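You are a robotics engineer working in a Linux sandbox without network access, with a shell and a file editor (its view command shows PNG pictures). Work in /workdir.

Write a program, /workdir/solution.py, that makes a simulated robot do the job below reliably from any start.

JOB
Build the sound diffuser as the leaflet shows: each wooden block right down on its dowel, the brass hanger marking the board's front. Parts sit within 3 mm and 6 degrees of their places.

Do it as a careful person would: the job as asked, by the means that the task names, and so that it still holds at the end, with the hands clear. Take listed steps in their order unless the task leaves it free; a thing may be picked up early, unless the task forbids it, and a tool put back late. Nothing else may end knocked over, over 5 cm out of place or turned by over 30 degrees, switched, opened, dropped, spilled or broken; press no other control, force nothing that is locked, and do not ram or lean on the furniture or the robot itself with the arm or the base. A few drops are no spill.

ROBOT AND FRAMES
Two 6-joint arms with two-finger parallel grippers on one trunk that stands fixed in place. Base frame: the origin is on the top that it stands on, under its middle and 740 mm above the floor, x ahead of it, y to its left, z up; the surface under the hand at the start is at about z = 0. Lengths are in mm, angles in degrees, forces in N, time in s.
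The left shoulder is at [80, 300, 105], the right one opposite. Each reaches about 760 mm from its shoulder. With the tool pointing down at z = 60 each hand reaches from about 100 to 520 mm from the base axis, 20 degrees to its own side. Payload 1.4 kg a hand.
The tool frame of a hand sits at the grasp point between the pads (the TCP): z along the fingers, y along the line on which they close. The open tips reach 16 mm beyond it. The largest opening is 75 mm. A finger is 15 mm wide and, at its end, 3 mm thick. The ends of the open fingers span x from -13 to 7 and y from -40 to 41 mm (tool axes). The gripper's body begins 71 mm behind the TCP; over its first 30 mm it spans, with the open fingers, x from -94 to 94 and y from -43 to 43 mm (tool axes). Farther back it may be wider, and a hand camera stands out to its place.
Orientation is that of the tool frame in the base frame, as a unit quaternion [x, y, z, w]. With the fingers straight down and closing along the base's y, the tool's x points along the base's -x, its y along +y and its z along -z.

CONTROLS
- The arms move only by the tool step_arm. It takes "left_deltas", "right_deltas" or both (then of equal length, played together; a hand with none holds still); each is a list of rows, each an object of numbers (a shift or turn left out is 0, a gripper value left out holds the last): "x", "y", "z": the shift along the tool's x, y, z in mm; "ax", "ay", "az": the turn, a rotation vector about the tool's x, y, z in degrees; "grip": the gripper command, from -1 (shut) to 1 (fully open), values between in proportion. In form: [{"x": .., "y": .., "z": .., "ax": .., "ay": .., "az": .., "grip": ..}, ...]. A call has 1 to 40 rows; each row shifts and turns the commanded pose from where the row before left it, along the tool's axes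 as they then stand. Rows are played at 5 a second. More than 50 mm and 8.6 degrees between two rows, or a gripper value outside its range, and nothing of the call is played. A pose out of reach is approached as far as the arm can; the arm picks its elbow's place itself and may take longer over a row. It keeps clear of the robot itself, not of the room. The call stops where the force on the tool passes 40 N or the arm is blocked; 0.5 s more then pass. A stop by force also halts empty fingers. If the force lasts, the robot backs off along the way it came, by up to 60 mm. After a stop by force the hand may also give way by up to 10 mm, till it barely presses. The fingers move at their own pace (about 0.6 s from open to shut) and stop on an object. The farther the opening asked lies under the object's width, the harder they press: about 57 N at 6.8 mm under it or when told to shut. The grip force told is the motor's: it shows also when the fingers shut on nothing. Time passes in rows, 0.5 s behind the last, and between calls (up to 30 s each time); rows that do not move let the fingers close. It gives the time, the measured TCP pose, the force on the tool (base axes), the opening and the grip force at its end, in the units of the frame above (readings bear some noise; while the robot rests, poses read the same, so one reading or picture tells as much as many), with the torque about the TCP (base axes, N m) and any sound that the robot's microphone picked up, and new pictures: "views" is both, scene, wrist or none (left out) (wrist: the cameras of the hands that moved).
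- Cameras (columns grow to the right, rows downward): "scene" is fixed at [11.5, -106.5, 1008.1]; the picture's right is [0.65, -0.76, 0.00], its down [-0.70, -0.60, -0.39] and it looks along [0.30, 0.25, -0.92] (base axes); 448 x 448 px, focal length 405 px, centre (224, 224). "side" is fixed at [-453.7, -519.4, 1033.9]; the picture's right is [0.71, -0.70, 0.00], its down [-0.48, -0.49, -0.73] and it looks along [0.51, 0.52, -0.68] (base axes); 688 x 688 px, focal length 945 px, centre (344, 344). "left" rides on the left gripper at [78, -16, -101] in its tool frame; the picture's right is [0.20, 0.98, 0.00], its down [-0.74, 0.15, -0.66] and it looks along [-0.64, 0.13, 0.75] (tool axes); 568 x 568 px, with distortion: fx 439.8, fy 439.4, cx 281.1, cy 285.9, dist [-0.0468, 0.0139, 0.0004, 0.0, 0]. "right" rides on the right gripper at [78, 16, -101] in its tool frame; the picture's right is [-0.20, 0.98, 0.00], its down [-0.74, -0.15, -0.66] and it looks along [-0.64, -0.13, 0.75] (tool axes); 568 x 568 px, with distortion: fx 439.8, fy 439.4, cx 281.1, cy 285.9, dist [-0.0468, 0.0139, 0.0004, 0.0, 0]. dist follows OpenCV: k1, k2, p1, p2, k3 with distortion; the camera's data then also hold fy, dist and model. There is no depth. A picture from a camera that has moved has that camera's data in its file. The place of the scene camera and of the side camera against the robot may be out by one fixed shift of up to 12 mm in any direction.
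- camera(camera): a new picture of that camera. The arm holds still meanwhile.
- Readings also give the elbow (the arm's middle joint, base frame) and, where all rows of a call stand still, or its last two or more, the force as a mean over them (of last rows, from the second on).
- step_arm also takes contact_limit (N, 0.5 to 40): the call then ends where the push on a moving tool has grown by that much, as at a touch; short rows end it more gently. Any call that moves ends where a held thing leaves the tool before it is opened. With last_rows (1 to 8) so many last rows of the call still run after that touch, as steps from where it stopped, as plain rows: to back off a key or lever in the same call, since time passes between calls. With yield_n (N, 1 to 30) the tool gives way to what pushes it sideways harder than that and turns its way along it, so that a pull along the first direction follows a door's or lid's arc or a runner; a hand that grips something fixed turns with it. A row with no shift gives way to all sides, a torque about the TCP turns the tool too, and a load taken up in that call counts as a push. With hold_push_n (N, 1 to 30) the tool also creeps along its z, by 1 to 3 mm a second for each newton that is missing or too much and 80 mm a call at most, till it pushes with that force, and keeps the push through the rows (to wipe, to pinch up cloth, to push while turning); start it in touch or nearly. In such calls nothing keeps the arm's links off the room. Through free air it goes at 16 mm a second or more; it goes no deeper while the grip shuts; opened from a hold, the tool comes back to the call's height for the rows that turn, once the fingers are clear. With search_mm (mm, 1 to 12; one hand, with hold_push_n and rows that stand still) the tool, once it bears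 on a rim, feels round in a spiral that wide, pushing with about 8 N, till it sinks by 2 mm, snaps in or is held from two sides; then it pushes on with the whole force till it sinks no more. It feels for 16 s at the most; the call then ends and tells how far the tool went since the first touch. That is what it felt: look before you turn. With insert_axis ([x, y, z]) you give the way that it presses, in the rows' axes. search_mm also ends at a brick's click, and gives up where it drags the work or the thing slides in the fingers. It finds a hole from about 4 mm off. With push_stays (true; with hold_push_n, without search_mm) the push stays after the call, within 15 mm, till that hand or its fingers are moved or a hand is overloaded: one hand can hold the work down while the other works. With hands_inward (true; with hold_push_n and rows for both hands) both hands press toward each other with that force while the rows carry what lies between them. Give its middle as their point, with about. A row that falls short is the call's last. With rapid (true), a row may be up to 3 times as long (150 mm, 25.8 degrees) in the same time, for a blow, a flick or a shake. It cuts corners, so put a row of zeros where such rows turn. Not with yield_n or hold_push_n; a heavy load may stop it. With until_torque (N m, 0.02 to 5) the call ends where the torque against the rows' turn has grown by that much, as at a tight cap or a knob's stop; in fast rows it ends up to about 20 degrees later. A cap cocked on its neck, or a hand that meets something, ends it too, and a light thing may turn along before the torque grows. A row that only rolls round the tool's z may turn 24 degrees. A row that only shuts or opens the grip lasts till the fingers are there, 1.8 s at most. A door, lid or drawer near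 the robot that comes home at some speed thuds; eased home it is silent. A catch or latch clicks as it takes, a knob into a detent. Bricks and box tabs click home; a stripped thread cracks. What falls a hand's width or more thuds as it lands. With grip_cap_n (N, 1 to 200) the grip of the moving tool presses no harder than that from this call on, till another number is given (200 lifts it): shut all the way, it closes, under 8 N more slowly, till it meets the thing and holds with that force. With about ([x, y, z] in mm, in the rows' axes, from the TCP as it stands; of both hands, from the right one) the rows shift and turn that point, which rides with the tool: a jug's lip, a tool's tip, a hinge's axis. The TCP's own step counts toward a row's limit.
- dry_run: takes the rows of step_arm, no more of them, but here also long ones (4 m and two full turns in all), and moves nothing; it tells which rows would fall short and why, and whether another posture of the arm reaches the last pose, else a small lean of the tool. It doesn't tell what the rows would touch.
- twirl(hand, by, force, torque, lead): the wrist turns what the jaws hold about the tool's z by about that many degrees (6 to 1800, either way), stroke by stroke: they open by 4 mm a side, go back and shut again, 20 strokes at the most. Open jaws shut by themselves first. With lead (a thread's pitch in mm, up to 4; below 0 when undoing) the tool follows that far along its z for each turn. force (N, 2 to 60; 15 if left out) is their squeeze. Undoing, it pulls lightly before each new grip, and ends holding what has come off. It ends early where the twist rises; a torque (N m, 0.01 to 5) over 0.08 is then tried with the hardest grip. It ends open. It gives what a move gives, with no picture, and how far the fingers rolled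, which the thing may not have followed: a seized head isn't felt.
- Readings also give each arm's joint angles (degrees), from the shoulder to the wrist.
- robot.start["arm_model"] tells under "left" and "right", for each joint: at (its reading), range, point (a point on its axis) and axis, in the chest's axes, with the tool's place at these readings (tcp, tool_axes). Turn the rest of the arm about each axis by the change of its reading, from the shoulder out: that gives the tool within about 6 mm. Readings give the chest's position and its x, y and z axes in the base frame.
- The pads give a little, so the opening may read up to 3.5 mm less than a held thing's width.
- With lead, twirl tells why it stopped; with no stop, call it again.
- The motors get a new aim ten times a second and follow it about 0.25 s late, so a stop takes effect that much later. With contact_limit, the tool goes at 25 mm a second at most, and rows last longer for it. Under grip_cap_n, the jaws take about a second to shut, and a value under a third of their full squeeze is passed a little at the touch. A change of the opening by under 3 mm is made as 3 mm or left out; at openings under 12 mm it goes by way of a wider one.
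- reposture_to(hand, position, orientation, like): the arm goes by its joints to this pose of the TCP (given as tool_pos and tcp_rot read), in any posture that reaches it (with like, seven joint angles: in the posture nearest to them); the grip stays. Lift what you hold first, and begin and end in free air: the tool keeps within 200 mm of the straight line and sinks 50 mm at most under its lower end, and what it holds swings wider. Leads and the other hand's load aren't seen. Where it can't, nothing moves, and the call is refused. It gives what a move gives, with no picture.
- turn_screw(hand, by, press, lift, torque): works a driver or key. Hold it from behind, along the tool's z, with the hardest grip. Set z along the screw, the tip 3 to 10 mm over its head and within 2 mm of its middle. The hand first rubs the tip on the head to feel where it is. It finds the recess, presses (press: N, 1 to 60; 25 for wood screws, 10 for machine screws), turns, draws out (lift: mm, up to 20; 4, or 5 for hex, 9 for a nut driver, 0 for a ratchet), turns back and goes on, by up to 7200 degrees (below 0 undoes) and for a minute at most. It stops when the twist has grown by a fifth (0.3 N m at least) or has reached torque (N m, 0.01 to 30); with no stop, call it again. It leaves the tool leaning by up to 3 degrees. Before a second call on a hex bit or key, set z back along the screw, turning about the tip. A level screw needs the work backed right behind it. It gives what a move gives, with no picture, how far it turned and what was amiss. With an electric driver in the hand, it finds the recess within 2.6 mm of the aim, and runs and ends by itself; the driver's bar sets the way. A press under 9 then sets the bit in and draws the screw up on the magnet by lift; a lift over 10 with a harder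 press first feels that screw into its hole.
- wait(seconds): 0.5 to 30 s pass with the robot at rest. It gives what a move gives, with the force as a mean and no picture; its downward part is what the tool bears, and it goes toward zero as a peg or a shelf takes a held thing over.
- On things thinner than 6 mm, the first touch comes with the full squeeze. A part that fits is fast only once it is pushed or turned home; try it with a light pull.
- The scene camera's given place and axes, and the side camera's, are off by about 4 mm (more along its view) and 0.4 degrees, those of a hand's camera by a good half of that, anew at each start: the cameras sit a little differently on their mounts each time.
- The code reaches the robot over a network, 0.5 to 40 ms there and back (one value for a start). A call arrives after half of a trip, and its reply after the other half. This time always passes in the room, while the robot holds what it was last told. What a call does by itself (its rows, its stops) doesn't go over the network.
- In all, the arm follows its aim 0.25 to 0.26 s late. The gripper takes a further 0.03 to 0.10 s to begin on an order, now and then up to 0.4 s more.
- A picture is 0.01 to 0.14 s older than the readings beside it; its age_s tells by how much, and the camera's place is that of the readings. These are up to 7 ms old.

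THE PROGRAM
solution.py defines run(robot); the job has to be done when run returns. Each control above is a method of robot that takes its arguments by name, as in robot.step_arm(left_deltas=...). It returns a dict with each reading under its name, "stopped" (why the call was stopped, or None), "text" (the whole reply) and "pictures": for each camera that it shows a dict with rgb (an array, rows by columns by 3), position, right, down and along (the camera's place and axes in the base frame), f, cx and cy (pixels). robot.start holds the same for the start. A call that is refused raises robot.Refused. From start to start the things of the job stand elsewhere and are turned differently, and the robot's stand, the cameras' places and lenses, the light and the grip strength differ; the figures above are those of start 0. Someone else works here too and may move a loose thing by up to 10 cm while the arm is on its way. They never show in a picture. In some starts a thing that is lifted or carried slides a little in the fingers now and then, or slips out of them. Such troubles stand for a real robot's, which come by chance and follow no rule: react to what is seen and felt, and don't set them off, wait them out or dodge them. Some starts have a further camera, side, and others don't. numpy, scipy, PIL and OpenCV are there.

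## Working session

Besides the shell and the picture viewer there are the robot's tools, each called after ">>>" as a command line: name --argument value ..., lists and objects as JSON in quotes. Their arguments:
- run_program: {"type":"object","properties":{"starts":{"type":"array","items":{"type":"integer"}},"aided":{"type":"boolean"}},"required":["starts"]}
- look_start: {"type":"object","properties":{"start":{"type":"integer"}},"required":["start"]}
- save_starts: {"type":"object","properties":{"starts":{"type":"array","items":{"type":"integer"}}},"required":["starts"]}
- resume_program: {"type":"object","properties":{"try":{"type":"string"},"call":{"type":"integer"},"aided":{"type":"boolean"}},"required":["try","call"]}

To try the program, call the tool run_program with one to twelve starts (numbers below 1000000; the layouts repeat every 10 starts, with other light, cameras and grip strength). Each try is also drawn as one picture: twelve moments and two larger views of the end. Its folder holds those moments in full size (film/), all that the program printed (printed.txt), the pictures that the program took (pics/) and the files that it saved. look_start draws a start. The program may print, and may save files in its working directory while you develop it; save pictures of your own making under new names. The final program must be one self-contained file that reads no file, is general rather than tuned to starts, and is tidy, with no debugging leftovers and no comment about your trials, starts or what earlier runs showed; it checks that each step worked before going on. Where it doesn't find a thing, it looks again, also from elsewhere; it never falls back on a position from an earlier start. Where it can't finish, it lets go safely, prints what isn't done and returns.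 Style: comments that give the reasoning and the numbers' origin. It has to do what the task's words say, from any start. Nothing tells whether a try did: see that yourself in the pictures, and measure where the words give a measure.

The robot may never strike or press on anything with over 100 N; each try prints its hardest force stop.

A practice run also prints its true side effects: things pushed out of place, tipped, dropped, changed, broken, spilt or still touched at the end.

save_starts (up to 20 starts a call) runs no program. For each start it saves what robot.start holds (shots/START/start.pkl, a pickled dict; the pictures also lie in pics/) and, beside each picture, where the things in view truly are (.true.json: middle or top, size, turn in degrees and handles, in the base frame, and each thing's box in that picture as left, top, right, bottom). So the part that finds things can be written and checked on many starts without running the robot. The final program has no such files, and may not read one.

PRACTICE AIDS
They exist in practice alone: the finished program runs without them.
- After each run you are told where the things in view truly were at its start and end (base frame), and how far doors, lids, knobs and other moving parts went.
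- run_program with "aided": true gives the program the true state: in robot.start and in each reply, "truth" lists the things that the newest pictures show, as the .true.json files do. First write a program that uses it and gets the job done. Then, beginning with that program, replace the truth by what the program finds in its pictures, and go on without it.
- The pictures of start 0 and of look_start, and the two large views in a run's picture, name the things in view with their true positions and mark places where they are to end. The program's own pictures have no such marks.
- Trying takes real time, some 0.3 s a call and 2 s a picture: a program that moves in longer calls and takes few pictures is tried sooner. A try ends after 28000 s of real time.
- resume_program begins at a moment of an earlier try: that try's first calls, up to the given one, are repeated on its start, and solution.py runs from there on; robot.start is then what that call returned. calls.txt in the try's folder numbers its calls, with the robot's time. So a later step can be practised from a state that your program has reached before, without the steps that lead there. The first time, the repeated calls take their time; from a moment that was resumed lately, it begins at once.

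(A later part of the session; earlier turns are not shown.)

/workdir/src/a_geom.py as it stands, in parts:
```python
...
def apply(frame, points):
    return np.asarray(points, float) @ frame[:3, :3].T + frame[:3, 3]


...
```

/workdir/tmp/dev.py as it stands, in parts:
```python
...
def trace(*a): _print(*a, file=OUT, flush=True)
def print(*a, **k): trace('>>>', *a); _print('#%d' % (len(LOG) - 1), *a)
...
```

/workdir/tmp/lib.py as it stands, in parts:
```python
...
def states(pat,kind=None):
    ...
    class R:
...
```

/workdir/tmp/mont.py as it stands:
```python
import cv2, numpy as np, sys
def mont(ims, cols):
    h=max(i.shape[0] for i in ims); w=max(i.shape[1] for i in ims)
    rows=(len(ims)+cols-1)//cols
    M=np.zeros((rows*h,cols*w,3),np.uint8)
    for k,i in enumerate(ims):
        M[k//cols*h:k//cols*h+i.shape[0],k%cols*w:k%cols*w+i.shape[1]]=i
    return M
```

```bash
cd /workdir; cat src/h_plan.py
```

```text
# --------------------------------------------------------------------------------------
# Choosing the next move
# --------------------------------------------------------------------------------------
PAD_MIDDLE = np.array([-3.0, 0.0, 8.0])     # in the tool's frame
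TIP = grid((-5, 6.5), (0,), (15.5,))        # the corners of a finger's end
HOVER = 20.0                # the gap at which the hand stops to look, over a block or the table
RELEASE_PLAY = 11.0         # how much wider than a block the fingers open to let it go
SHOVE_OPENING = 18.0        # two fingertips side by side push a block straight
DOWEL = DOWEL_TOP - FLOOR
# A squat block, gripped close to the table, leaves the hand no room for a full quarter
# turn.  It may be let go on an edge, tilted by about half of what would tip it over.
TILT = {"white": 20, "red": 10, "blue": 0, "black": 0}

# The least room round the hand, and the fingers' play round a block that they take.  The
# hand is placed to about 2 mm, so the tight leeway is a last resort.
Leeway = namedtuple("Leeway", "room play")
AMPLE, TIGHT = Leeway(4, 15), Leeway(2, 9)
# One end of a move: the block's pose there, how far the hand rises straight from it, the
# fingers' play, and the block that is taken or the cell that is filled.
Stop = namedtuple("Stop", "frame lift play block cell ease", defaults=(None, None, 0))
# The grasp is the tool's pose in the block's frame, and the width is what the fingers take
# between them: nothing, if they only shove the block.
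Move = namedtuple("Move", "merit grasp width arm source target", defaults=(None,) * 3)


def top_grasps(block):
    """The grasps by which a block that stands upright can go into its cell."""
    for lean, depth in itertools.product((-16, -8, 0, 8, 16, 24, 32, 42), (16, 26, 36)):
        if depth < block.height - 8:
            rotation = leaning(0, lean)
            z = block.height / 2 - depth - (TIP @ rotation.T)[:, 2].min()
            # A deep and nearly upright grasp holds a block best.
            yield Move(0.15 * depth - 0.01 * (lean - 6) ** 2,
                       pose(rotation, (-(rotation @ PAD_MIDDLE)[0], 0, z)), SIDE)


def any_grasps(block):
    """The grasps of a fallen block: across its sides, or across its ends if it is short."""
    ways = [(leaning(0, lean), SIDE, end * max(block.height / 2 - 15, 3))
            for lean in range(-170, 181, 10) for end in (1, 0, -1)]
    if block.height + AMPLE.play < OPEN:
        ways += [(about_x(quarter) @ leaning(0, lean), block.height, 0)
                 for lean in range(-45, 45, 15) for quarter in (90, -90)]
    model = Block(block.colour, np.eye(4))
    # The shallowest grasps take only 8 to 11 mm of it, and so clear the rim or the dowels.
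    for (rotation, width, along), shallow in itertools.product(ways, (0, 8, 14)):
        grasp = pose(rotation, along * UP - rotation @ (PAD_MIDDLE + shallow * UP))
        depth = -model.distance(apply(grasp, TIP)).min()
        if depth > 8 and model.distance(apply(grasp, Fingers(width + 20).skin())).min() > 8:
            yield Move(-abs(along) / 8 - (shallow / 7) ** 2, grasp, width)


def shove_tools(block, yaw):
    """Tool poses with the fingertips 5 mm behind a block that is to go in this direction."""
    skin, way = Fingers(SHOVE_OPENING).skin(), about_z(yaw)[:, 0]
    for side, lean, height in itertools.product(range(0, 360, 90), range(-30, 46, 15), (10, 22)):
        rotation = leaning(yaw + side, lean)
        tool = pose(rotation, np.append(block.pose[:2, 3], height) - rotation @ TIP.mean(0))
        while (gap := block.distance(apply(tool, skin)).min()) < 5:
            tool = shifted(tool, way * (gap - 6))
        yield tool


def backed(tool, distance):
    """The tool drawn back as nearly upward as a block between its fingers lets it."""
    return shifted(tool, distance * unit(UP - tool[2, 1] * tool[:3, 1]))


def on_spot(block, spot, pitch, yaws):
    """The stops that put a block on a spot of the table: standing, or lying at a pitch of 90."""
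    most = TILT[block.colour]
    for yaw, tilt in itertools.product(yaws, {0, most, -most}):
        model = Block(block.colour, pose(about_z(yaw) @ about_y(pitch + tilt), spot))
        yield Stop(raised(model.pose, -model.bottom()), HOVER, RELEASE_PLAY, ease=-abs(tilt) / 5)


def standing_on(block, spot):
    """The stop that keeps a standing block upright."""
    return Stop(pose(position=spot + UP * block.height / 2), HOVER, RELEASE_PLAY)


def first(options):
    return next(filter(None, options), None)


def times_in(history, arm, tool):
    """How often a list of (arm, tool pose) has this hand turned so over this place."""
    return sum(arm is other and within(raised(before, tool[2, 3] - before[2, 3]), tool, 25, 20)
               for other, before in history)


class Planner:
    def __init__(self, bench):
        self.bench, self.leeway = bench, AMPLE
        # Where something did not work or was not seen, another turn of a hand may do better.
        self.failures, self.looks = [], []
        self.absent = []        # blocks that are thought away
        self.ways = {}          # the robot's answers while one move is planned

    # ----- getting about -----
    def route(self, arm, goal, skin):
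        """Joint angles that lead up over everything, across, and down to the goal; or None."""
        def room(angles):
            return self.bench.clearance(apply(arm.tool_at(angles), skin))

        def climb(tool, floor):
            poses = [tool]
            while (lack := floor - apply(poses[-1], skin)[:, 2].min()) > 1 and len(poses) < 20:
                poses.append(arm.leaned_into_reach(raised(poses[-1], min(20, lack))))
            return [arm.angles_for(tool) for tool in poses]

        def path_by(detours, margin):
            floor = self.bench.ceiling() + margin
            up, down = climb(arm.pose, floor), climb(goal, floor)[::-1]
            corners = [up[-1], *[climb(tool, floor)[-1] for tool in detours], down[0]]
            across = [angles for start, end in zip(corners, corners[1:]) for angles in
                      np.linspace(start, end, 2 + int(abs(end - start).max() / 0.08))[1:]]
            if min(map(room, across)) > min(10, room(up[-1]), room(down[0])) - 1:
                return [*up, *across, *down[1:]]
            return None

        # If the trunk or the leaflet is in the direct way, go by the middle of the arm's reach.
        for detours in ([], [pose(leaning(-20 * arm.sign, 5), (300, 200 * arm.sign, 150))]):
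            path = first(path_by(detours, margin) for margin in (14, 29, 44))
            if path:
                objection = arm.objection_to(path)
                # The other arm, if it is still over the work, will have made way.
                busy = any(other is not arm and not other.parked for other in self.bench.arms)
                if not objection or busy and "other arm" in objection:
                    return path
        return None

    def has_way(self, move, stop):
        """Whether the hand gets to a stop with the block, and 10 mm beyond it to press."""
        tool = raised(stop.frame @ move.grasp, -10)
        key = move.arm.side, tool.round(1).tobytes()
        if key not in self.ways:
            load = apply(inverse(move.grasp), move.source.block.skin())
            skin = np.vstack([Fingers(move.width).skin(), load])
            self.ways[key] = bool(self.route(move.arm, tool, skin))
        return self.ways[key]

    # ----- looking -----
    def vantage(self, arm, place, yaw, lean, height):
        """The tool's pose that brings a place on the table to the middle of its picture."""
        back = about_z(yaw) @ (40 + 2.2 * lean, 0, 0)
        position = np.append((place - back)[:2], self.bench.ceiling() + height)
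        return arm.leaned_into_reach(pose(leaning(yaw, lean), position))

    def lookout(self, faces):
        """The arm and the tool's pose that best show one of the faces (middle, normal)."""
        options = []
        for arm, yaw, lean, (middle, normal) in itertools.product(
                self.bench.arms, range(-180, 180, 15), (10, 25), faces):
            tool = self.vantage(arm, middle, yaw, lean, 35)
            if arm.slack(tool).min() < 0 or self.bench.hand_clearance(tool, OPEN, ()) < 15:
                continue
            eye = apply(tool, arm.mount[:3, 3])
            patch = middle + 10 * normal + grid(*[(-9, 0, 9)] * 3)
            hidden = np.any([body.hides(eye, patch, 0) for body in self.bench.things()], axis=0)
            # A face is best seen within 45 degrees of head-on, and with the wrist straight.
            merit = min(unit(eye - middle) @ normal, 0.7) * (1 - hidden.mean()) \
                - 0.04 * length(arm.angles_for(tool)[4:]) - 0.3 * times_in(self.looks, arm, tool)
            options.append((merit, arm, tool))
        options.sort(key=lambda option: -option[0])
        return first((arm, tool) for _, arm, tool in options
                     if self.route(arm, tool, Fingers(OPEN).skin()))

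    # ----- grasping -----
    def ease(self, move, stop):
        """How comfortably the hand works at a stop and above it; None if not at all."""
        arm, tool = move.arm, stop.frame @ move.grasp
        # The fingers have to point down a little at least, and to let go of a block level.
        if tool[2, 2] > -0.3 or abs(tool[2, 1]) > (0.72 if stop.block else 0.1):
            return None
        above, failures = backed(tool, stop.lift), times_in(self.failures, arm, tool)
        slack = min(arm.slack(above).min(), arm.slack(tool).min())
        if slack < 0 or failures > 1:
            return None
        aside = [stop.block, *self.absent]
        room = min(self.bench.hand_clearance(tool, move.width + stop.play, aside),
                   self.bench.clearance(arm.joints(arm.angles_for(tool))[2:]) - LINK_RADIUS)
        if room < self.leeway.room:
            return None
        ease = stop.ease + min(room, 12) + min(np.degrees(slack), 8) / 3 - 5 * failures
        if stop.block:          # the hand's camera has to see the block before it is taken
            eye = apply(above, arm.mount[:3, 3])
            hidden = [other.hides(eye, stop.block.corners(), 0) for other in self.bench.blocks
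                      if other is not stop.block]
            ease -= 12 * np.any(hidden, axis=0).mean()
        return ease

    def best_stop(self, move, stops):
        """The stop, turned by the quarter that suits the move's grasp best; None if none does."""
        turned = [stop._replace(frame=frame) for stop in stops for frame in quarters(stop.frame)]
        options = []
        for stop in turned:
            if stop.block:
                tips = apply(stop.frame @ move.grasp, TIP)[:, 2].min()
                stop = stop._replace(lift=HOVER + stop.block.top() - tips)
            options.append(stop._replace(ease=self.ease(move, stop)))
        return max((stop for stop in options if stop.ease is not None),
                   key=lambda stop: stop.ease, default=None)

    def holds(self, blocks):
        """The ways to take hold of one of these blocks of a kind, as moves without a target."""
        sources = [Stop(block.pose, 0, self.leeway.play, block) for block in blocks]
        grasps = top_grasps(blocks[0]) if blocks[0].upright() else any_grasps(blocks[0])
        moves = [grasp._replace(arm=arm) for grasp in grasps for arm in self.bench.arms]
        return [move._replace(merit=move.merit + source.ease, source=source) for move in moves
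                if (source := self.best_stop(move, sources))]

    def feasible(self, moves):
        """The best of the moves that the robot does not object to."""
        return first(move for move in sorted(moves, key=lambda move: -move.merit)
                     if self.has_way(move, move.source) and self.has_way(move, move.target))

    def best_move(self, holds, targets):
        targets = list(targets)
        return self.feasible(hold._replace(merit=hold.merit + target.ease, target=target)
                             for hold in holds if (target := self.best_stop(hold, targets)))

    def stand_up(self, holds, block, spots):
        """The best of the holds that stands the block on one of the spots, the first first."""
        if block.upright():
            return first(self.best_move(holds, [standing_on(block, spot)]) for spot in spots)
        return first(self.best_move(holds, on_spot(block, spot, 0, range(0, 180, 45)))
                     for spot in spots)

    def to_table(self, block, spots):
        """A move that stands the block upright on one of the spots, or leads to that.

        A hand turns a block by little over 90 degrees.  One that lies badly for that, or is
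        upside down, is first laid where a second move can stand it up.
        """
        holds = self.holds([block])

        def lay_down(spot, yaw):
            move = self.best_move(holds, on_spot(block, spot, 90, [yaw]))
            if not move:
                return None
            laid = Block(block.colour, move.target.frame).levelled()
            return move if self.stand_up(self.holds([laid]), laid, [spot]) else None

        move = self.stand_up(holds, block, spots)
        if move or block.upright():
            return move
        # Failing all that, it is put down any way up where there is more room round it.
        return first(lay_down(spot, yaw) for spot in spots for yaw in range(0, 360, 45)) \
            or first(self.best_move(holds, on_spot(block, spot, pitch, range(0, 360, 45)))
                     for spot in spots[:3] for pitch in (90, 180))

    def moves_for(self, blocks, seats):
        """Moves that bring one of these blocks nearer to its seat, the most direct first."""
        spots = self.bench.free_spots()[:10]
        ready = [block for block in blocks if block.upright()]
        if ready:
            holds = self.holds(ready)
            yield self.best_move(holds, seats)
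            # No grasp suits both a block and its seat: hand it over by way of the table.
            for spot in spots:
                stood = Block(ready[0].colour, standing_on(ready[0], spot).frame)
                if self.best_move(self.holds([stood]), seats):
                    yield self.stand_up(holds, stood, [spot])
        for block in sorted(blocks, key=lambda block: -block.top()):
            if not block.upright():
                yield self.to_table(block, spots)

    def clearing_moves(self, blocks, seats):
        """Moves that take a neighbour of these blocks, or of their seats, out of the way."""
        places = np.array([block.pose for block in blocks] + [seat.frame for seat in seats])

        def gap(place):
            return length(places[:, :2, 3] - place[:2]).min()

        def prospect(absent):
            """What could be done without these blocks: a whole move, and how many holds."""
            self.absent = absent
            holds = [hold for block in blocks for hold in self.holds([block])]
            whole = self.best_move([hold for hold in holds if hold.source.block.upright()], seats)
            self.absent = []
            return bool(whole), len(holds)

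        # The hand reaches 94 mm from its fingers; a block farther off is not in its way.
        near = [other for other in self.bench.loose()
                if other not in blocks and gap(other.pose[:3, 3]) < 120]
        spots = [spot for spot in self.bench.free_spots() if gap(spot) > 130][:8]
        if near and prospect(near) > prospect([]):
            near.sort(key=lambda other: (prospect([other]), -gap(other.pose[:3, 3])), reverse=True)
            yield from (self.to_table(other, spots) for other in near)

    def shoves(self, block):
        """Moves that push a block along the table, out of a gap that is too tight to grip in."""
        others, skin = self.bench.things([block]), apply(block.pose, block.skin())
        flattest = block.pose[:3, 0 if abs(block.pose[2, 2]) > 0.7 else 2]
        options = []
        for yaw in np.degrees(np.arctan2(flattest[1], flattest[0])) + np.arange(0, 360, 90):
            shifts = np.outer(range(0, 166, 15), about_z(yaw)[:, 0])
            gaps = np.array([other.distance(shifts[:, None] + skin).min(1) for other in others])
            free = np.cumprod((gaps > np.minimum(gaps[:, :1], 4) - 2).all(0))
            room = np.minimum(gaps, 50).sum(0) - 0.1 * length(shifts)
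            best = np.argmax((room - room[0]) * free)
            options.append((room[best] - room[0], yaw, shifts[:best + 1]))
        for gain, yaw, shifts in sorted(options, key=lambda option: -option[0]):
            stops = [Stop(shifted(block.pose, shift), block.top() + HOVER, SHOVE_OPENING, block)
                     for shift in shifts]
            moves = []
            for tool, arm in itertools.product(shove_tools(block, yaw), self.bench.arms):
                move = Move(0, inverse(block.pose) @ tool, 0, arm, stops[0], stops[-1])
                if gain > 5 and all(self.ease(move, stop) is not None for stop in stops):
                    # Pushed low down and close behind, it slides rather than tips.
                    lever = tool[2, 3] + length(tool[:2, 3] - block.pose[:2, 3])
                    moves.append(move._replace(merit=self.ease(move, stops[0]) - lever / 4))
            yield self.feasible(moves)

    def next_move(self, colour):
        bench, self.ways = self.bench, {}
        # What lies on the board or on other blocks is in the way of everything else.
        blocks, seats = [block for block in bench.loose() if not block.on_table()], []
        if not blocks:
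            blocks = [block for block in bench.loose() if block.colour == colour]
            seats = [Stop(bench.board.seat(cell), self.levels(cell)[0] + 8, RELEASE_PLAY, cell=cell)
                     for cell in bench.empty_cells(colour)]
        if not blocks:
            raise Trouble(f"no {colour} block is found")
        for leeway in (AMPLE, TIGHT):
            self.leeway = leeway
            move = first(self.moves_for(blocks, seats)) or first(self.clearing_moves(blocks, seats))
            if move:
                return move
        for block in blocks:
            if block.bottom() < 3 and (move := first(self.shoves(block))):
                return move
        # Start afresh: the blocks may have been mismeasured, and the failures mere chance.
        bench.forget(blocks)
        self.failures.clear()
        raise Trouble(f"no {blocks[0].colour} block can be taken to its place")

    def resting_place(self, arm):
        """The pose in which the held block can be put on the table, standing if possible."""
        block, spots = arm.load, self.bench.free_spots()
        self.leeway, self.ways = TIGHT, {}
        hold = Move(0, inverse(arm.grasp), arm.opening, arm, Stop(block.pose, 0, 0, block))
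        choices = itertools.chain(
            ([standing_on(block, spot)] for spot in spots),
            (on_spot(block, spot, pitch, range(0, 360, 45)) for pitch in (0, 90) for spot in spots))
        for stops in choices:
            stop = self.best_stop(hold, stops)
            if stop and self.has_way(hold, stop):
                return stop.frame
        raise Trouble("there is no room to put the block down")

    # ----- going down among the seated blocks -----
    def neighbours(self, cell):
        return [block for block in self.bench.seated()
                if abs(np.subtract(block.cell, cell)).max() == 1]

    def levels(self, cell):
        """The heights over the floor at which a block going into this cell meets something."""
        return sorted({block.height for block in self.neighbours(cell)} | {DOWEL}, reverse=True)

    def berth(self, block, cell, level):
        """The sideways shift that gives the neighbours' tops at this level the widest berth.

        It may bring the block against a taller neighbour, whose side then guides it.
        """
        seat = self.bench.board.seat(cell)
        shifts = grid(*[np.linspace(-3, 3, 13)] * 2, (0,)) @ seat[:3, :3].T
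        outline = apply(seat, square_ring(SIDE / 2, -block.height / 2 + level - 3))
        merit = -0.25 * length(shifts)
        for other in self.neighbours(cell):
            gap = other.distance(shifts[:, None] + outline).min(1)
            if other.height > level:
                merit += 3 * np.minimum(gap - 0.2, 0)
            elif other.height == level:
                merit += np.minimum(gap, 3.5)
        return shifts[merit.argmax()] * (level > DOWEL)
```

```bash
cd /workdir; rm -f tmp/a.png; python3 - <<'E'
import cv2, numpy as np, pickle
d='runs/016_start104/'
ims=[cv2.imread(d+'look%03d.jpg'%n) for n in (208,230,237,247)]
cv2.imwrite('tmp/a.png', np.vstack([np.hstack(ims[:2]),np.hstack(ims[2:])]))
L=pickle.load(open(d+'log.pkl','rb'))
for n in (234,236,239,240):
    print(n, L[n][0], len(L[n][1].get('left_deltas',[])), L[n][2]['stopped'], L[n][2]['text'][:900].replace('\n',' | '))
    print([ {k:round(v,1) for k,v in r.items()} for r in L[n][1]['left_deltas']])
E
```

```text
234 step_arm 1 None time: 272.1 | left_tool_pos: [400.3, 225.3, 58.3] | left_tcp_rot: [0.017, 0.997, -0.017, 0.076] | left_contact_force: [0.8, 0.1, 1.6] | left_mean force: [1.12, -0.17, 2.07] | left_moment: [-0.04, 0.08, -0.02] | left_gripper_width: 34.3 | left_finger_force: 53.4 | left_joint angles: [11.1, 19.2, 0.0, 96.5, 55.4, 89.7, 9.1] | left_elbow: [165.0, 279.0, 354.1] | right_tool_pos: [281.0, -401.0, 153.9] | right_tcp_rot: [0.251, 0.967, -0.003, 0.044] | right_contact_force: [0.4, 0.0, 0.1] | right_mean force: [-0.11, -0.22, 0.02] | right_moment: [-0.03, 0.02, 0.02] | right_gripper_width: 74.9 | right_finger_force: 0.0 | right_joint angles: [-25.7, -1.1, 0.0, 98.5, 77.6, 89.3, 3.5] | right_elbow: [73.9, -306.1, 368.9] | left joints allow a turn about the tool's z of: [130.0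, -110.0] | chest position: [-0.1, 0.1, 104.9] | chest axes: [[1.0, 0.0, 0.0], [0.0, 1.0, 0.0], [0.0, 0.0, 1.0]]
[{'grip': -1.0}]
236 step_arm 11 None time: 274.9 | left_tool_pos: [342.9, 64.6, 160.2] | left_tcp_rot: [0.003, 0.996, 0.029, 0.079] | left_contact_force: [-1.2, 4.9, -0.6] | left_moment: [0.28, -0.17, 0.0] | left_gripper_width: 33.8 | left_finger_force: 54.1 | left_joint angles: [39.3, 26.3, 0.0, 63.0, 85.7, 98.4, 38.6] | left_elbow: [165.9, 213.2, 342.1] | right_tool_pos: [281.0, -401.0, 153.9] | right_tcp_rot: [0.251, 0.967, -0.003, 0.044] | right_contact_force: [0.2, 0.6, 0.0] | right_moment: [-0.03, -0.02, 0.0] | right_gripper_width: 74.9 | right_finger_force: 0.0 | right_joint angles: [-25.7, -1.1, 0.0, 98.5, 77.6, 89.3, 3.5] | right_elbow: [73.9, -307.1, 369.0] | left joints allow a turn about the tool's z of: [160.0, -80.0] | chest position: [-0.1, 0.1, 104.9] | chest axes: [[1.0, 0.0, 0.0], [0.0, 1.0, 0.0], [0.0, 0.0, 1.0]]
[{'x': -1.7, 'y': -0.3, 'z': -11.4, 'ax': -0.0, 'ay': -0.0, 'az': 0.0}, {'x': -3.5, 'y': -0.6, 'z': -22.9, 'ax': -0.0, 'ay': -0.0, 'az': 0.0}, {'x': -5.2, 'y': -0.9, 'z': -34.3, 'ax': -0.0, 'ay': -0.0, 'az': 0.0}, {'x': -4.9, 'y': -1.8, 'z': -33.3, 'ax': 0.0, 'ay': 0.0, 'az': -0.0}, {'x': 2.8, 'y': -34.5, 'z': 0.1, 'ax': 0.2, 'ay': 0.0, 'az': -0.3}, {'x': 5.9, 'y': -34.2, 'z': -0.2, 'ax': 0.2, 'ay': -0.0, 'az': -0.3}, {'x': 8.9, 'y': -33.5, 'z': -0.4, 'ax': 0.2, 'ay': -0.0, 'az': -0.2}, {'x': 11.8, 'y': -32.6, 'z': -0.7, 'ax': 0.2, 'ay': -0.1, 'az': -0.2}, {'x': 14.8, 'y': -31.3, 'z': -1.0, 'ax': 0.2, 'ay': -0.1, 'az': -0.2}, {'x': 11.4, 'y': -20.1, 'z': -0.8, 'ax': 0.2, 'ay': -0.1, 'az': -0.2}, {'x': 2.2, 'y': -2.8, 'z': 2.8, 'ax': -0.9, 'ay': 1.1, 'az': 0.1}]
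239 step_arm 14 None time: 283.6 | left_tool_pos: [279.6, 371.3, 120.9] | left_tcp_rot: [-0.203, 0.978, -0.039, 0.026] | left_contact_force: [4.7, 1.7, 2.2] | left_moment: [-0.01, 0.08, -0.02] | left_gripper_width: 33.8 | left_finger_force: 53.7 | left_joint angles: [-21.9, -1.4, 0.0, 106.7, 72.6, 85.0, 1.7] | left_elbow: [73.0, 304.9, 368.9] | right_tool_pos: [281.0, -401.0, 153.9] | right_tcp_rot: [0.252, 0.967, -0.003, 0.044] | right_contact_force: [0.5, 0.3, 0.5] | right_moment: [0.01, -0.02, 0.03] | right_gripper_width: 74.9 | right_finger_force: 0.0 | right_joint angles: [-25.7, -1.1, 0.0, 98.5, 77.6, 89.3, 3.5] | right_elbow: [74.3, -306.0, 369.1] | left joints allow a turn about the tool's z of: [130.0, -120.0] | chest position: [-0.1, 0.1, 104.9] | chest axes: [[1.0, 0.0, 0.0], [0.0, 1.0, 0.0], [0.0, 0.0, 1.0]]
[{'x': -0.5, 'y': 0.2, 'z': -2.7, 'ax': 1.1, 'ay': -1.4, 'az': -0.3}, {'x': -4.9, 'y': 12.4, 'z': -1.5, 'ax': 0.7, 'ay': -0.9, 'az': -0.9}, {'x': -10.2, 'y': 30.9, 'z': 1.3, 'ax': -0.5, 'ay': 0.7, 'az': -1.8}, {'x': -8.2, 'y': 31.5, 'z': 1.1, 'ax': -0.4, 'ay': 0.7, 'az': -1.9}, {'x': -6.2, 'y': 32.0, 'z': 1.0, 'ax': -0.3, 'ay': 0.7, 'az': -1.9}, {'x': -4.1, 'y': 32.3, 'z': 0.9, 'ax': -0.3, 'ay': 0.7, 'az': -2.0}, {'x': -1.6, 'y': 32.6, 'z': 0.7, 'ax': -0.2, 'ay': 0.6, 'az': -2.0}, {'x': 0.7, 'y': 32.6, 'z': 0.7, 'ax': -0.1, 'ay': 0.6, 'az': -2.1}, {'x': 3.0, 'y': 32.5, 'z': 0.7, 'ax': -0.0, 'ay': 0.6, 'az': -2.2}, {'x': 5.4, 'y': 32.1, 'z': 0.7, 'ax': 0.1, 'ay': 0.5, 'az': -2.3}, {'x': 8.3, 'y': 31.5, 'z': 0.7, 'ax': 0.1, 'ay': 0.4, 'az': -2.4}, {'x': 10.6, 'y': 30.8, 'z': 0.9, 'ax': 0.2, 'ay': 0.3, 'az': -2.5}, {'x': 8.5, 'y': 20.0, 'z': 0.7, 'ax': 0.2, 'ay': 0.1, 'az': -1.7}, {'x': 1.6, 'y': 2.0, 'z': 8.9, 'ax': 0.0, 'ay': 0.0, 'az': -0.2}]
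240 step_arm 5 None time: 285.2 | left_tool_pos: [337.2, 328.7, 169.7] | left_tcp_rot: [-0.148, 0.987, 0.01, 0.063] | left_contact_force: [3.5, 1.5, 1.6] | left_moment: [-0.03, 0.0, -0.09] | left_gripper_width: 33.8 | left_finger_force: 54.6 | left_joint angles: [-6.7, 5.2, 0.0, 88.1, 79.6, 91.3, 10.2] | left_elbow: [104.0, 304.9, 368.0] | right_tool_pos: [281.0, -400.9, 153.9] | right_tcp_rot: [0.251, 0.967, -0.003, 0.044] | right_contact_force: [-0.2, 0.2, -0.4] | right_moment: [0.01, 0.0, -0.01] | right_gripper_width: 74.9 | right_finger_force: 0.1 | right_joint angles: [-25.7, -1.1, 0.0, 98.5, 77.6, 89.3, 3.5] | right_elbow: [74.3, -306.0, 369.1] | left joints allow a turn about the tool's z of: [130.0, -110.0] | chest position: [-0.1, 0.1, 104.9] | chest axes: [[1.0, 0.0, 0.0], [0.0, 1.0, 0.0], [0.0, 0.0, 1.0]]
[{'x': -5.1, 'y': 8.1, 'z': -12.9, 'ax': -1.5, 'ay': -1.4, 'az': -0.0}, {'x': -9.9, 'y': 14.9, 'z': -25.8, 'ax': -2.8, 'ay': -2.5, 'az': -0.1}, {'x': -14.5, 'y': -40.3, 'z': -6.7, 'ax': -0.3, 'ay': -0.3, 'az': 3.3}, {'x': -7.7, 'y': -31.2, 'z': -0.7, 'ax': -0.2, 'ay': -0.4, 'az': 2.4}, {'x': -3.4, 'y': -15.7, 'z': -0.4, 'ax': -0.1, 'ay': -0.2, 'az': 1.2}]
```

View /workdir/tmp/a.png

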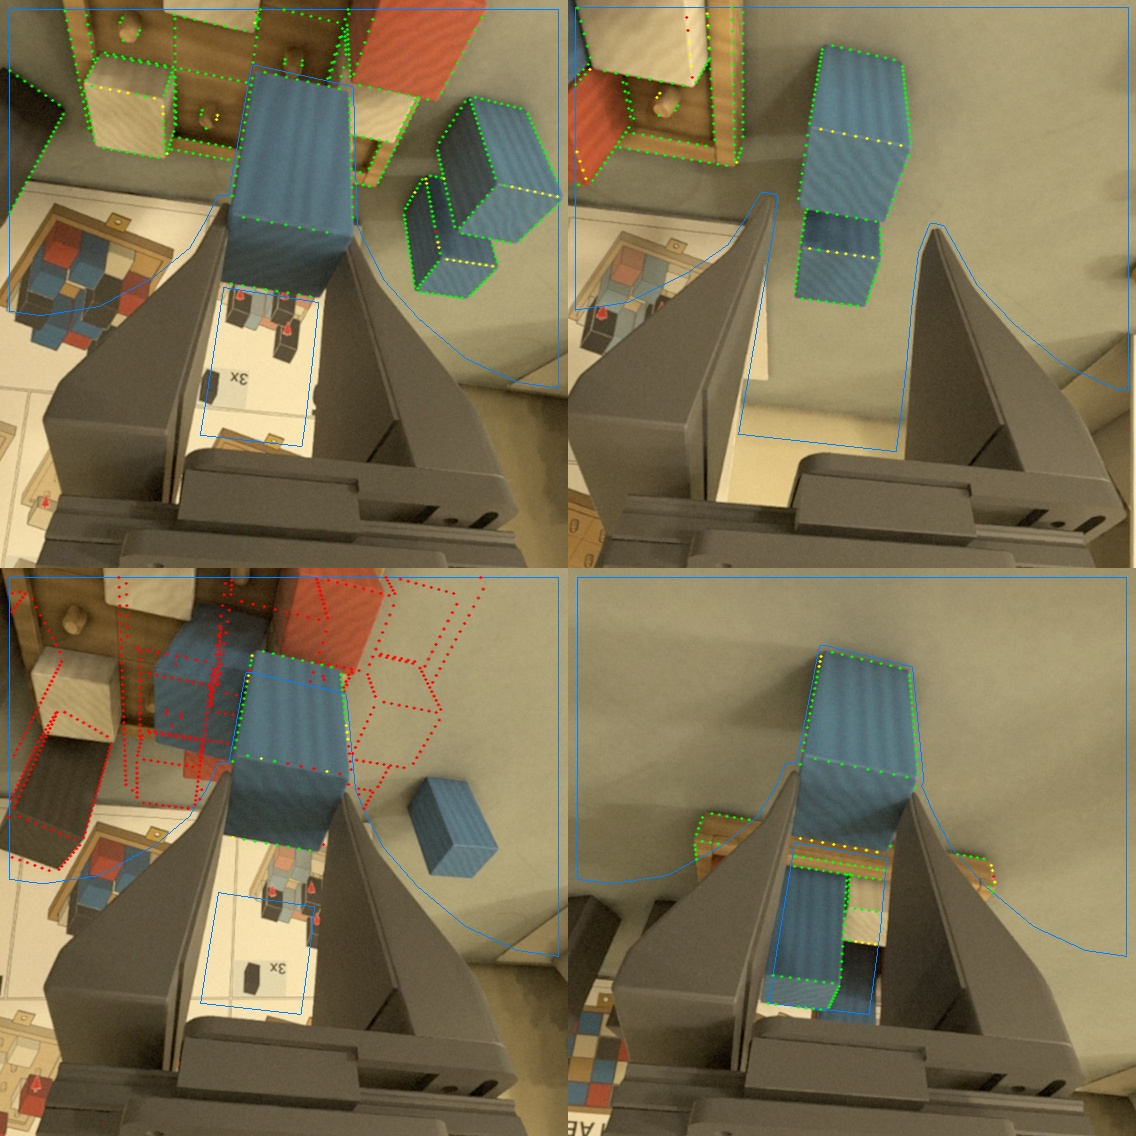

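```bash
cd /workdir; cat tmp/lib.py | head -60; cat > tmp/t60.py <<'E'
import pickle, glob, numpy as np, re
from scipy.spatial.transform import Rotation as R
res=[]
for d in sorted(glob.glob('runs/01[0-6]_*')):
    try: L=pickle.load(open(d+'/log.pkl','rb'))
    except Exception: continue
    last={s:L[0][2] for s in('left','right')}
    for n,(name,kw,r) in enumerate(L):
        if name=='step_arm':
            for s in('left','right'):
                if s+'_deltas' in kw:
                    p=np.array(last[s][s+'_tool_pos']); q=R.from_quat(last[s][s+'_tcp_rot']); p0=p.copy()
                    for row in kw[s+'_deltas']:
                        p=p+q.apply([row.get(k,0) for k in 'xyz']); q=q*R.from_rotvec([row.get(k,0) for k in('ax','ay','az')],degrees=True)
                    if len(kw[s+'_deltas'])>=5 and np.linalg.norm((p-p0)[:2])>30:
                        e=np.array(r[s+'_tool_pos'])-p
                        res.append((np.linalg.norm(e),np.degrees((R.from_quat(r[s+'_tcp_rot'])*q.inv()).magnitude()),d[5:],n,e.round(1),r['stopped']))
        if 'left_tool_pos' in r: last={s:r for s in last}
a=np.array([r[:2] for r in res]); print(len(a), np.percentile(a,[50,90,99,99.5],axis=0).round(1))
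for r in sorted(res,key=lambda r:-r[0])[:22]: print(r)
print()
for r in sorted(res,key=lambda r:-r[1])[:12]: print(r)
E
OMP_NUM_THREADS=1 python3 tmp/t60.py
```

```text
import glob,pickle,json,time,sys
sys.path.insert(0,'/workdir/tmp')
exec(compile('\n'.join(open(f).read() for f in sorted(glob.glob('/workdir/src/[a-z]_*.py'))),'src','exec'))
from mont import mont
np.set_printoptions(precision=2,suppress=True,linewidth=200)
def draw(view,S,z=2):
    im=cv2.resize((255*(view.rgb[...,::-1].clip(0,255)/255)**.7).astype(np.uint8),None,fx=z,fy=z,interpolation=cv2.INTER_CUBIC)
    for c in cv2.findContours(cv2.resize(view.clear,None,fx=z,fy=z,interpolation=0),cv2.RETR_LIST,cv2.CHAIN_APPROX_SIMPLE)[0]: cv2.polylines(im,[c],True,(255,128,0),1)
    for s in (S if isinstance(S,list) else [S]):
      for u,g in zip(s.pixels,s.agree):
        cv2.circle(im,tuple((((u+.5)*z-.5)*16).round().astype(int)),int(11*z),(0,255,0) if g>.4 else (0,0,255) if g<.1 else (0,255,255),-1,cv2.LINE_AA,4)
    return im
def truth_bodies(th):
    b=[t for t in th if 'board' in t['name']][0];R=about_z(b['yaw']+90)
    out=[Board(pose(R,np.array(b['centre'])*[1,1,0]+R@[11,0,0]))]
    out[0].plan=TRUEPLAN
    for t in th:
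        if 'block' in t['name']:
            c=t['name'].split()[0];out.append(Block(c,pose(about_z(t['yaw']),[*t['centre'][:2],t['centre'][2] if t['foot_top_z'][0]>1 else HEIGHT[c]/2])))
    return out
TRUEPLAN={(r,c):dict(K='black',R='red',B='blue',W='white')[ch] for r,row in enumerate(['KRBW','WB.K','RKWB','.WBR']) for c,ch in enumerate(row) if ch!='.'}
def load_pic(f):
    j=json.load(open(f[:-3]+'json'));j['rgb']=cv2.imread(f)[...,::-1].copy();return j
_starts={}
def snaps(pat='*'):
    return [S for f in sorted(glob.glob(f'/workdir/tmp/snaps/{pat}.pkl')) for S in pickle.load(open(f,'rb'))]
def start_of(run):
    if run not in _starts:
        _starts.clear();_starts[run]=pickle.load(open(run+'/log.pkl','rb'))[0][2]
    return _starts[run]
def states(pat,kind=None):
    out=[]
    for d in sorted(glob.glob(f'/workdir/runs/{pat}')):
        fs={}
        calls=[k for k,(n,_,_) in enumerate(pickle.load(open(d+'/log.pkl','rb'))) if n=='camera']
        q=sorted([f for f in glob.glob(d+'/pics/*.png') if '/000_' not in f],key=lambda f:int(f.split('/')[-1].split('_')[0]))
        fs=dict(zip(calls,q))
        for S in pickle.load(open(d+'/states.pkl','rb')):
            S['run']=d;S['n']+=S['kind']=='look';S['file']=fs.get(S['n'])
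            if kind in (None,S['kind']): out.append(S)
    return out
def restore(S):
    class R:
        start=start_of(S['run'])
        def dry_run(s,**k): return dict(text='every row is in reach')
        def camera(s,camera): return {'pictures':{camera:load_pic(S['file'])}}
    b=Bench(R());arm=b.arms[S['side']=='right']
    b.board=Board(S['board']);b.board.plan=S['plan'];b.leaflet=S['leaflet'] is not None and Leaflet(S['leaflet']) or None;b.board_found=S.get('found',True)
    for c,p,cell,q in S['blocks']:
        k=Block(c,p);b.blocks.append(k)
        if cell: k.cell,k.base,k.quarter=cell,b.board,q
    anchor=b.board if S['anchor']=='board' else None if S['anchor'] is None else b.blocks[S['anchor']]
    if 'arms' in S:
        for a,d in zip(b.arms,S['arms']):
            for k,v in d.items(): setattr(a,k,v)
            if a.load: a.load=Block(a.load,a.pose@a.grasp)
        b.place_fixtures()
    else:
        for k,v in S['arm'].items(): setattr(arm,k,v)
        if S['load'] is not None: arm.load=b.blocks.pop(S['load'])
2130 [[ 3.   0.6]
 [ 5.6  1. ]
 [ 9.3  1.5]
 [45.7  1.9]]
(np.float64(211.49049457822773), np.float64(34.65911384673732), '011_start8', 423, array([-174.3, -116.9,   25.9]), 'stopped in row 6 (left hand): the held thing left the tool; the commanded pose is now the measured one')
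(np.float64(197.7903511126922), np.float64(78.19771614527964), '013_start1', 419, array([-173.8,  -94.3,    4.1]), 'stopped in row 6 (left hand): the held thing left the tool; the commanded pose is now the measured one')
(np.float64(165.20209416037525), np.float64(116.93250942453771), '011_start8', 451, array([-151.1,   53.8,   39.6]), 'stopped in row 6 (right hand): the held thing left the tool; the commanded pose is now the measured one')
(np.float64(117.88065091154597), np.float64(29.268757443112342), '014_start14', 4, array([  19.5, -112.1,   30.9]), None)
(np.float64(111.00965919715229), np.float64(29.73686988411262), '015_start0', 4, array([1.000e-01, 1.041e+02, 3.850e+01]), None)
(np.float64(87.16291747066226), np.float64(120.2417495048392), '015_start0', 307, array([-70.6,  43.9,  26. ]), 'stopped in row 5 (right hand): the held thing left the tool; the commanded pose is now the measured one')
(np.float64(81.14030406207809), np.float64(29.43893980279997), '011_start0', 184, array([ 18.7, -66.9,  42. ]), 'stopped in row 17 (right hand): the held thing left the tool; the commanded pose is now the measured one')
(np.float64(62.503038637290246), np.float64(0.3618336107756552), '014_start14', 23, array([57.2, 25. , -3. ]), "stopped in row 3 (right hand): the force on the tool changed by as much as was asked; the commanded pose now lies on the row's line, as far along as the tool got")
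(np.float64(59.945120060670156), np.float64(0.6331836649987923), '014_start14', 48, array([55.2, 23. , -4.5]), "stopped in row 4 (right hand): the force on the tool changed by as much as was asked; the commanded pose now lies on the row's line, as far along as the tool got")
(np.float64(47.93240481849623), np.float64(0.19718366420006725), '014_start14', 67, array([44.3, 17.9, -3.9]), "stopped in row 4 (right hand): the force on the tool changed by as much as was asked; the commanded pose now lies on the row's line, as far along as the tool got")
(np.float64(47.08347136586757), np.float64(0.13563834679255307), '014_start14', 86, array([43. , 18.4, -5.4]), "stopped in row 4 (right hand): the force on the tool changed by as much as was asked; the commanded pose now lies on the row's line, as far along as the tool got")
(np.float64(44.879063360393005), np.float64(5.81114870267491), '016_start104', 239, array([ -1.8, -28.8, -34.4]), None)
(np.float64(41.970306404854455), np.float64(4.677402124302109), '013_start3', 149, array([ -1.3, -10. , -40.7]), None)
(np.float64(28.61672010744859), np.float64(0.8325285173880711), '011_start4', 116, array([ 0.5,  0.4, 28.6]), None)
(np.float64(28.58906117294466), np.float64(1.3689112681498814), '013_start2', 363, array([ -3.4,  -1.9, -28.3]), None)
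(np.float64(27.974019618686413), np.float64(5.798553357139854), '016_start104', 236, array([ 5.3, 27.5, -0.2]), None)
(np.float64(19.589291793984657), np.float64(0.6111820898662895), '013_start8', 125, array([-3. ,  4.6, 18.8]), 'stopped in row 18 (left hand): the held thing left the tool; the commanded pose is now the measured one')
(np.float64(17.757190337040903), np.float64(0.8346516096601161), '011_start0', 49, array([ 1.5,  4.2, 17.2]), None)
(np.float64(10.846489378065415), np.float64(1.2507651111066451), '011_start4', 159, array([ 9.4, -3.5, -4.1]), None)
(np.float64(10.471436495874785), np.float64(1.890610954293418), '016_start103', 387, array([ 2.7, -1.8, -9.9]), None)
(np.float64(10.308876989299796), np.float64(1.8342211972448217), '011_start9', 425, array([  0.1,  -0.9, -10.3]), None)
(np.float64(9.357363969745238), np.float64(1.8639298990845872), '016_start101', 368, array([ 2.2, -1.9, -8.9]), None)

(np.float64(87.16291747066226), np.float64(120.2417495048392), '015_start0', 307, array([-70.6,  43.9,  26. ]), 'stopped in row 5 (right hand): the held thing left the tool; the commanded pose is now the measured one')
(np.float64(165.20209416037525), np.float64(116.93250942453771), '011_start8', 451, array([-151.1,   53.8,   39.6]), 'stopped in row 6 (right hand): the held thing left the tool; the commanded pose is now the measured one')
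(np.float64(197.7903511126922), np.float64(78.19771614527964), '013_start1', 419, array([-173.8,  -94.3,    4.1]), 'stopped in row 6 (left hand): the held thing left the tool; the commanded pose is now the measured one')
(np.float64(211.49049457822773), np.float64(34.65911384673732), '011_start8', 423, array([-174.3, -116.9,   25.9]), 'stopped in row 6 (left hand): the held thing left the tool; the commanded pose is now the measured one')
(np.float64(111.00965919715229), np.float64(29.73686988411262), '015_start0', 4, array([1.000e-01, 1.041e+02, 3.850e+01]), None)
(np.float64(81.14030406207809), np.float64(29.43893980279997), '011_start0', 184, array([ 18.7, -66.9,  42. ]), 'stopped in row 17 (right hand): the held thing left the tool; the commanded pose is now the measured one')
(np.float64(117.88065091154597), np.float64(29.268757443112342), '014_start14', 4, array([  19.5, -112.1,   30.9]), None)
(np.float64(44.879063360393005), np.float64(5.81114870267491), '016_start104', 239, array([ -1.8, -28.8, -34.4]), None)
(np.float64(27.974019618686413), np.float64(5.798553357139854), '016_start104', 236, array([ 5.3, 27.5, -0.2]), None)
(np.float64(41.970306404854455), np.float64(4.677402124302109), '013_start3', 149, array([ -1.3, -10. , -40.7]), None)
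(np.float64(10.471436495874785), np.float64(1.890610954293418), '016_start103', 387, array([ 2.7, -1.8, -9.9]), None)
(np.float64(9.357363969745238), np.float64(1.8639298990845872), '016_start101', 368, array([ 2.2, -1.9, -8.9]), None)
```

```bash
cd /workdir; cat > tmp/t61.py <<'E'
import pickle, glob, numpy as np
from scipy.spatial.transform import Rotation as R
out=[]; total=0
for d in sorted(glob.glob('runs/0*_*')):
    try: S=pickle.load(open(d+'/states.pkl','rb'))
    except Exception: continue
    prev=[None,None]
    for s in S:
        for i,a in enumerate(s['arms']):
            if a.get('load') is not None and a['grasp'] is not None:
                if prev[i] is None: prev[i]=[a['grasp'],a['load'],s['n']]; total+=1
                g=a['grasp']; dl=g[:3,3]-prev[i][0][:3,3]; ang=np.degrees(R.from_matrix(g[:3,:3]@prev[i][0][:3,:3].T).magnitude())
                if np.linalg.norm(dl)>5: out.append((d[5:],s['n'],prev[i][1],prev[i][0][:3,3].round(),dl.round(1),round(ang,1))); prev[i][0]=g
            else: prev[i]=None
print(total)
for o in out: print(*o)
E
OMP_NUM_THREADS=1 python3 tmp/t61.py | tail -70
```

```text
743
009_start5 302 blue [ 4.  0. 24.] [ 5.1  0.3 -5.1] 1.9
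013_start8 294 blue [ 0.  0. 25.] [ 3.4 -0.1 14.4] 2.2
016_start107 418 black [25.  0. 37.] [ 3.1 -0.3 -4.6] 2.5
```

```bash
cd /workdir; cat > tmp/t61.py <<'E'
import pickle, glob, numpy as np, re
out=[]; total=0
for d in sorted(glob.glob('runs/0*_*')):
    try: S=pickle.load(open(d+'/states.pkl','rb')); T=open(d+'/trace.txt').read()
    except Exception: continue
    meas={int(m[1]):(float(m[2]),np.array(m[3].split(),float)) for m in re.finditer(r'#(\d+) look .*load \d+ ([\d.]+) \[([^\]]*)\]',T)}
    for s in S:
        if s['kind']=='look' and s['n']+1 in meas and 'arms' in s:
            a=s['arms'][s['side']=='right']; sh,v=meas[s['n']+1]; total+=1
            if a['grasp'] is None: continue
            dl=v[:3]-a['grasp'][:3,3]
            if np.linalg.norm(dl)>4 or sh<.62: out.append((d[5:],s['n']+1,a['load'],a['grasp'][:3,3].round(),dl.round(1),v[3:],sh))
print(total)
for o in out: print(*o)
E
OMP_NUM_THREADS=1 python3 tmp/t61.py | tail -70
```

```text
1225
009_start29 78 black [ 2.  0. 24.] [ 7.  -0.1 18.1] [ 0.1 17.5  0.1] 0.89
009_start29 93 red [-2.  0. 13.] [ 0.6 -0.   5.7] [-0.   5.2  0.1] 0.88
009_start30 128 red [-2.  0. 14.] [0.2 0.2 5.3] [ 0.1  6.5 -0.1] 0.95
009_start5 106 blue [-2.  0. 12.] [ 0.3  0.1 -0.5] [-0.2  7.8 -0.4] 0.54
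009_start5 122 blue [-2.  0. 16.] [ 0.2  0.  -0.3] [0.1 7.6 0.2] 0.5
009_start5 223 red [ 1.  0. 24.] [ 1.2 -0.   0.4] [ 0.1 16.6 -0.2] 0.56
009_start5 249 blue [-0. -0. 27.] [-0.1 -0.3  0. ] [-0.5  8.6 -0.1] 0.57
009_start5 265 blue [ 4.  0. 34.] [0. 0. 0.] [ 0.  15.8  0.3] 0.49
009_start5 267 blue [ 4.  0. 34.] [0. 0. 0.] [ 0.  15.8  0.3] 0.51
009_start5 283 blue [ 4.  0. 24.] [-0.2 -0.   0. ] [ 0.1 24.7 -0.1] 0.53
009_start5 293 blue [ 4. -0. 24.] [ 5.2  0.3 -5.1] [ 0.1 25.9 -0.1] 0.83
009_start5 315 blue [ 8.  1. 20.] [-0.2  0.1  0.2] [ 0.2 25.6  0.1] 0.6
009_start5 334 blue [ 5.  0. 32.] [-0.3  0.1 -0.4] [ 0.5 16.3 -0.2] 0.49
009_start5 388 blue [11.  0. 30.] [-0.8 -0.1  0.3] [ 0.1 32.6 -0. ] 0.54
009_start5 396 blue [10. -0. 30.] [-0.   0.3  0. ] [ 0.2 32.6 -0. ] 0.49
009_start5 406 blue [10.  0. 30.] [0.  0.2 0. ] [ 0.2 32.6 -0. ] 0.51
009_start5 497 black [14.  0. 44.] [-0.1  1.5 -0.6] [ 0.3 24.8  0.2] 0.61
009_start8 44 white [-2.  0. 13.] [ 1.5 -0.   4.4] [0.1 6.3 0.5] 0.83
009_start8 133 red [-1.  0. 16.] [ 2.8 -0.   8.3] [ 0.4 17.9  0. ] 0.95
011_start7 401 black [ 6.  0. 44.] [-0.2 -0.7  0. ] [-0.  16.7  0.1] 0.59
013_start0 99 blue [-16.   0.  20.] [3.2 0.  4.4] [  0.3 -56.8   0.2] 0.9
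013_start1 120 white [-0.  0. 14.] [0.6 0.1 7.9] [0.1 8.7 0.4] 0.85
013_start1 163 red [-2.  0. 13.] [-0.1  0.2  4.9] [ 0.2  4.7 -0.2] 0.95
013_start16 430 blue [ 8.  0. 33.] [ 2.6 -0.3  3.7] [ 0.3 25.9  0.2] 0.92
013_start3 267 red [-1.  0. 20.] [-0. -0.  0.] [  0.2 149.9  -0.5] 0.48
013_start3 571 black [ 8.  1. 37.] [ 4.2 -0.2  6.5] [-0.1 25.5 -0.2] 0.92
013_start8 288 blue [ 0.  0. 25.] [ 3.4 -0.1 14.5] [0.  5.8 0.1] 0.91
015_start0 30 white [-4.  0. 22.] [-1.7  0.   4.4] [  0.2 152.8   0.2] 0.9
016_start104 59 white [-2.  0. 13.] [0.7 0.  7. ] [ 0.3 10.3 -0. ] 0.95
016_start104 237 blue [-1.  0. 25.] [-0.6  0.4  1. ] [-0.5  9.2  0.1] 0.58
016_start104 247 blue [-2.  0. 26.] [ 3.5  0.3 20.4] [-0.7  8.2  0.3] 0.74
016_start107 109 white [-0.  0. 14.] [ 1.5 -0.4 -1.6] [ 0.2 24.4 -0. ] 0.6
016_start108 140 white [-2.  0. 11.] [1.1 0.2 5.2] [-0.3  7.9 -0. ] 0.95
016_start110 146 red [-1.  0. 24.] [0.8 0.  7.5] [ 0.2  7.4 -0.1] 0.88
016_start110 328 black [11.  0. 21.] [ 2.7 -0.   3. ] [ 0.1 41.   0. ] 0.84
016_start111 60 white [-2.  0. 12.] [1.6 0.1 8.7] [-0.2  9.8  0.1] 0.92
```

```bash
cd /workdir; grep -E "#14[3-9] |#15[0-2] " runs/013_start3/trace.txt | cut -c1-220; echo; grep -E "#35[6-9] |#36[0-6] " runs/013_start2/trace.txt | cut -c1-220; echo;  grep -B6 -A12 "something has" runs/016_start103/trace.txt | cut -c1-220
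```

```text
  #143 t286.7 l n2 [212.  316.3  37.1] F [-0.5  2.5  9.8] w 49.3 {'contact_limit': 18.0}  
  #144 t287.4 l n1 [214.2 315.2  36.6] F [-4.6  3.3 21.3] w 49.0   
  #145 t288.2 l n1 [212.9 315.2  35.4] F [-5.   1.7 26. ] w 49.0   
  #146 t288.9 l n1 [212.3 314.2  35.3] F [-6.8  3.  30.9] w 49.0   
  #147 t289.7 l n1 [212.1 314.1  35. ] F [-7.   3.4 36.3] w 49.0   
  #149 t294.0 l n18 [282.8 388.7 114. ] F [-1.1 -0.4 -1.1] w 49.6   
  #150 t296.5 l n10 [227.7 341.5 124.9] F [2.1 0.5 0.2] w 49.6   
  #152 t298.9 l n9 [281.4 397.3 155.7] F [-1.4 -0.4 -0.9] w 49.6   

  #356 t522.3 l n2 [333.1 267.5  55.9] F [-0.4 -0.1  0.9] w 50.2   
  #357 t523.9 l n2 [333.6 267.5  35.8] F [-0.8  1.   5.4] w 50.0 {'contact_limit': 18.0}  
  #358 t524.7 l n1 [333.8 267.   35.4] F [-0.1  0.3  9. ] w 50.0   
  #359 t525.4 l n1 [334.7 267.3  34.5] F [ 2.4  1.1 12.4] w 50.0   
  #360 t526.2 l n1 [334.7 267.8  34.3] F [ 2.9  2.7 16.4] w 50.0   
  #361 t526.9 l n1 [334.5 267.4  34.1] F [ 3.4  1.7 18.7] w 50.0   
  #363 t531.0 l n17 [285.  388.  125.5] F [1.  0.9 0.3] w 50.2   
  #364 check _953/0.76 a111/0.85 a111/0.87 a111/0.81 u96/0.87 [-0.  -0.3 -0.3]

MOVE red[300. -56.  24.] left lean 8 lift 36 ease 14 14 (0, 1) w35 cpu 2.5 dry 2/2
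  #136 t175.3 r n24 [ 285.5 -394.1  156.1] F [ 2.1 -0.8  0.2] w 46.2   
  #138 t179.7 l n19 [303.3 -48.6  85.2] F [ 2.  -2.3  1. ] w 50.3   
  #139 look 470 0.76 fits 1 jump [-0.4 -0.2 -0.   0.2  0.  -0.1]
     anchor red[299. -56.  24.] 62 0.79 [-0.7  0.2  0.1 -0.  -0.   0.5]
  #140 check _287/0.86 d0/0.00 d81/0.82 u96/0.89 u34/0.11 u13/0.52 u61/0.93 a102/0.96 a0/0.00 a0/0.00 [-0.1 -0.2 -0.1] LOST blue[326. 311.  34.]
>>> Looking again: something has been moved
  #142 t184.8 l n19 [283.4 400.7 154.4] F [1.1 0.  1.8] w 50.3   
  #143 check _892/0.81 d81/0.88 d81/0.82 u96/0.95 u96/0.91 u96/0.90 u83/0.91 a111/0.93 a111/0.87 a111/0.82 [ 0.  -0.1 -0. ]
MOVE red[299. -56.  24.] left lean 8 lift 36 ease 10 14 (2, 0) w35 cpu 2.3 dry 0/2
  #147 t192.1 l n19 [301.5 -50.5  88.4] F [ 2.  -2.4  0.9] w 50.3   
  #148 look 472 0.77 fits 1 jump [ 0.2  0.  -0.2  0.  -0.   0. ]
     anchor red[299. -56.  24.] 62 0.79 [ 0.1 -0.   0.1 -0.  -0.  -0.1]
  #149 check _285/0.87 d0/0.00 d81/0.83 u96/0.90 u35/0.14 u13/0.64 u61/0.93 a100/0.96 a0/0.00 a0/0.00 [-0.1 -0.2 -0.1] LOST blue[326. 311.  34.]
>>> Looking again: something has been moved
  #151 t197.4 l n19 [280.7 400.1 152.4] F [2.5 1.1 1.6] w 50.3   
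  #152 check _892/0.81 d81/0.89 d81/0.82 u96/0.95 u96/0.91 u96/0.90 u83/0.91 a111/0.93 a111/0.87 a111/0.82 [ 0.1 -0.1 -0.1]
MOVE red[299. -56.  24.] left lean 32 lift 36 ease 15 15 (0, 1) w35 cpu 2.1 dry 0/2
  #156 t204.6 l n19 [297.9 -51.   88.9] F [ 1.6 -1.6  1.7] w 50.3   
  #157 look 494 0.77 fits 1 jump [-0.2  0.5  0.1 -0.  -0.   0.1]
     anchor red[299. -56.  24.] 56 0.88 [ 0.  -0.1  0.1 -0.   0.   0.2]
  #158 check _87/0.84 d0/0.00 d81/0.83 u96/0.95 u64/0.53 u77/0.89 u83/0.91 a50/0.97 a81/0.94 a0/0.00 [-0.   0.2 -0. ]
  #159 t206.2 l n2 [299.4 -49.5  70.7] F [ 1.9 -4.4  2.3] w 50.3   
  #160 t207.6 l n2 [299.7 -49.4  47.5] F [-1.2  1.6 -0.5] w 50.3 {'contact_limit': 18.0}  
  #161 t209.0 l n1 [300.7 -50.   46.7] F [-0.7  0.7  0.9] w 34.0   
  #163 t211.8 l n11 [375.2 102.  104. ] F [ 1.2 -1.   1.2] w 34.0   
  #164 look 362 0.80 fits 1 jump [-0.9 -0.7 -0.1 -0.1  0.1 -0. ] load 40 0.93 [ 5.6  0.6 23.2 -0.3 32.6  0. ]
```

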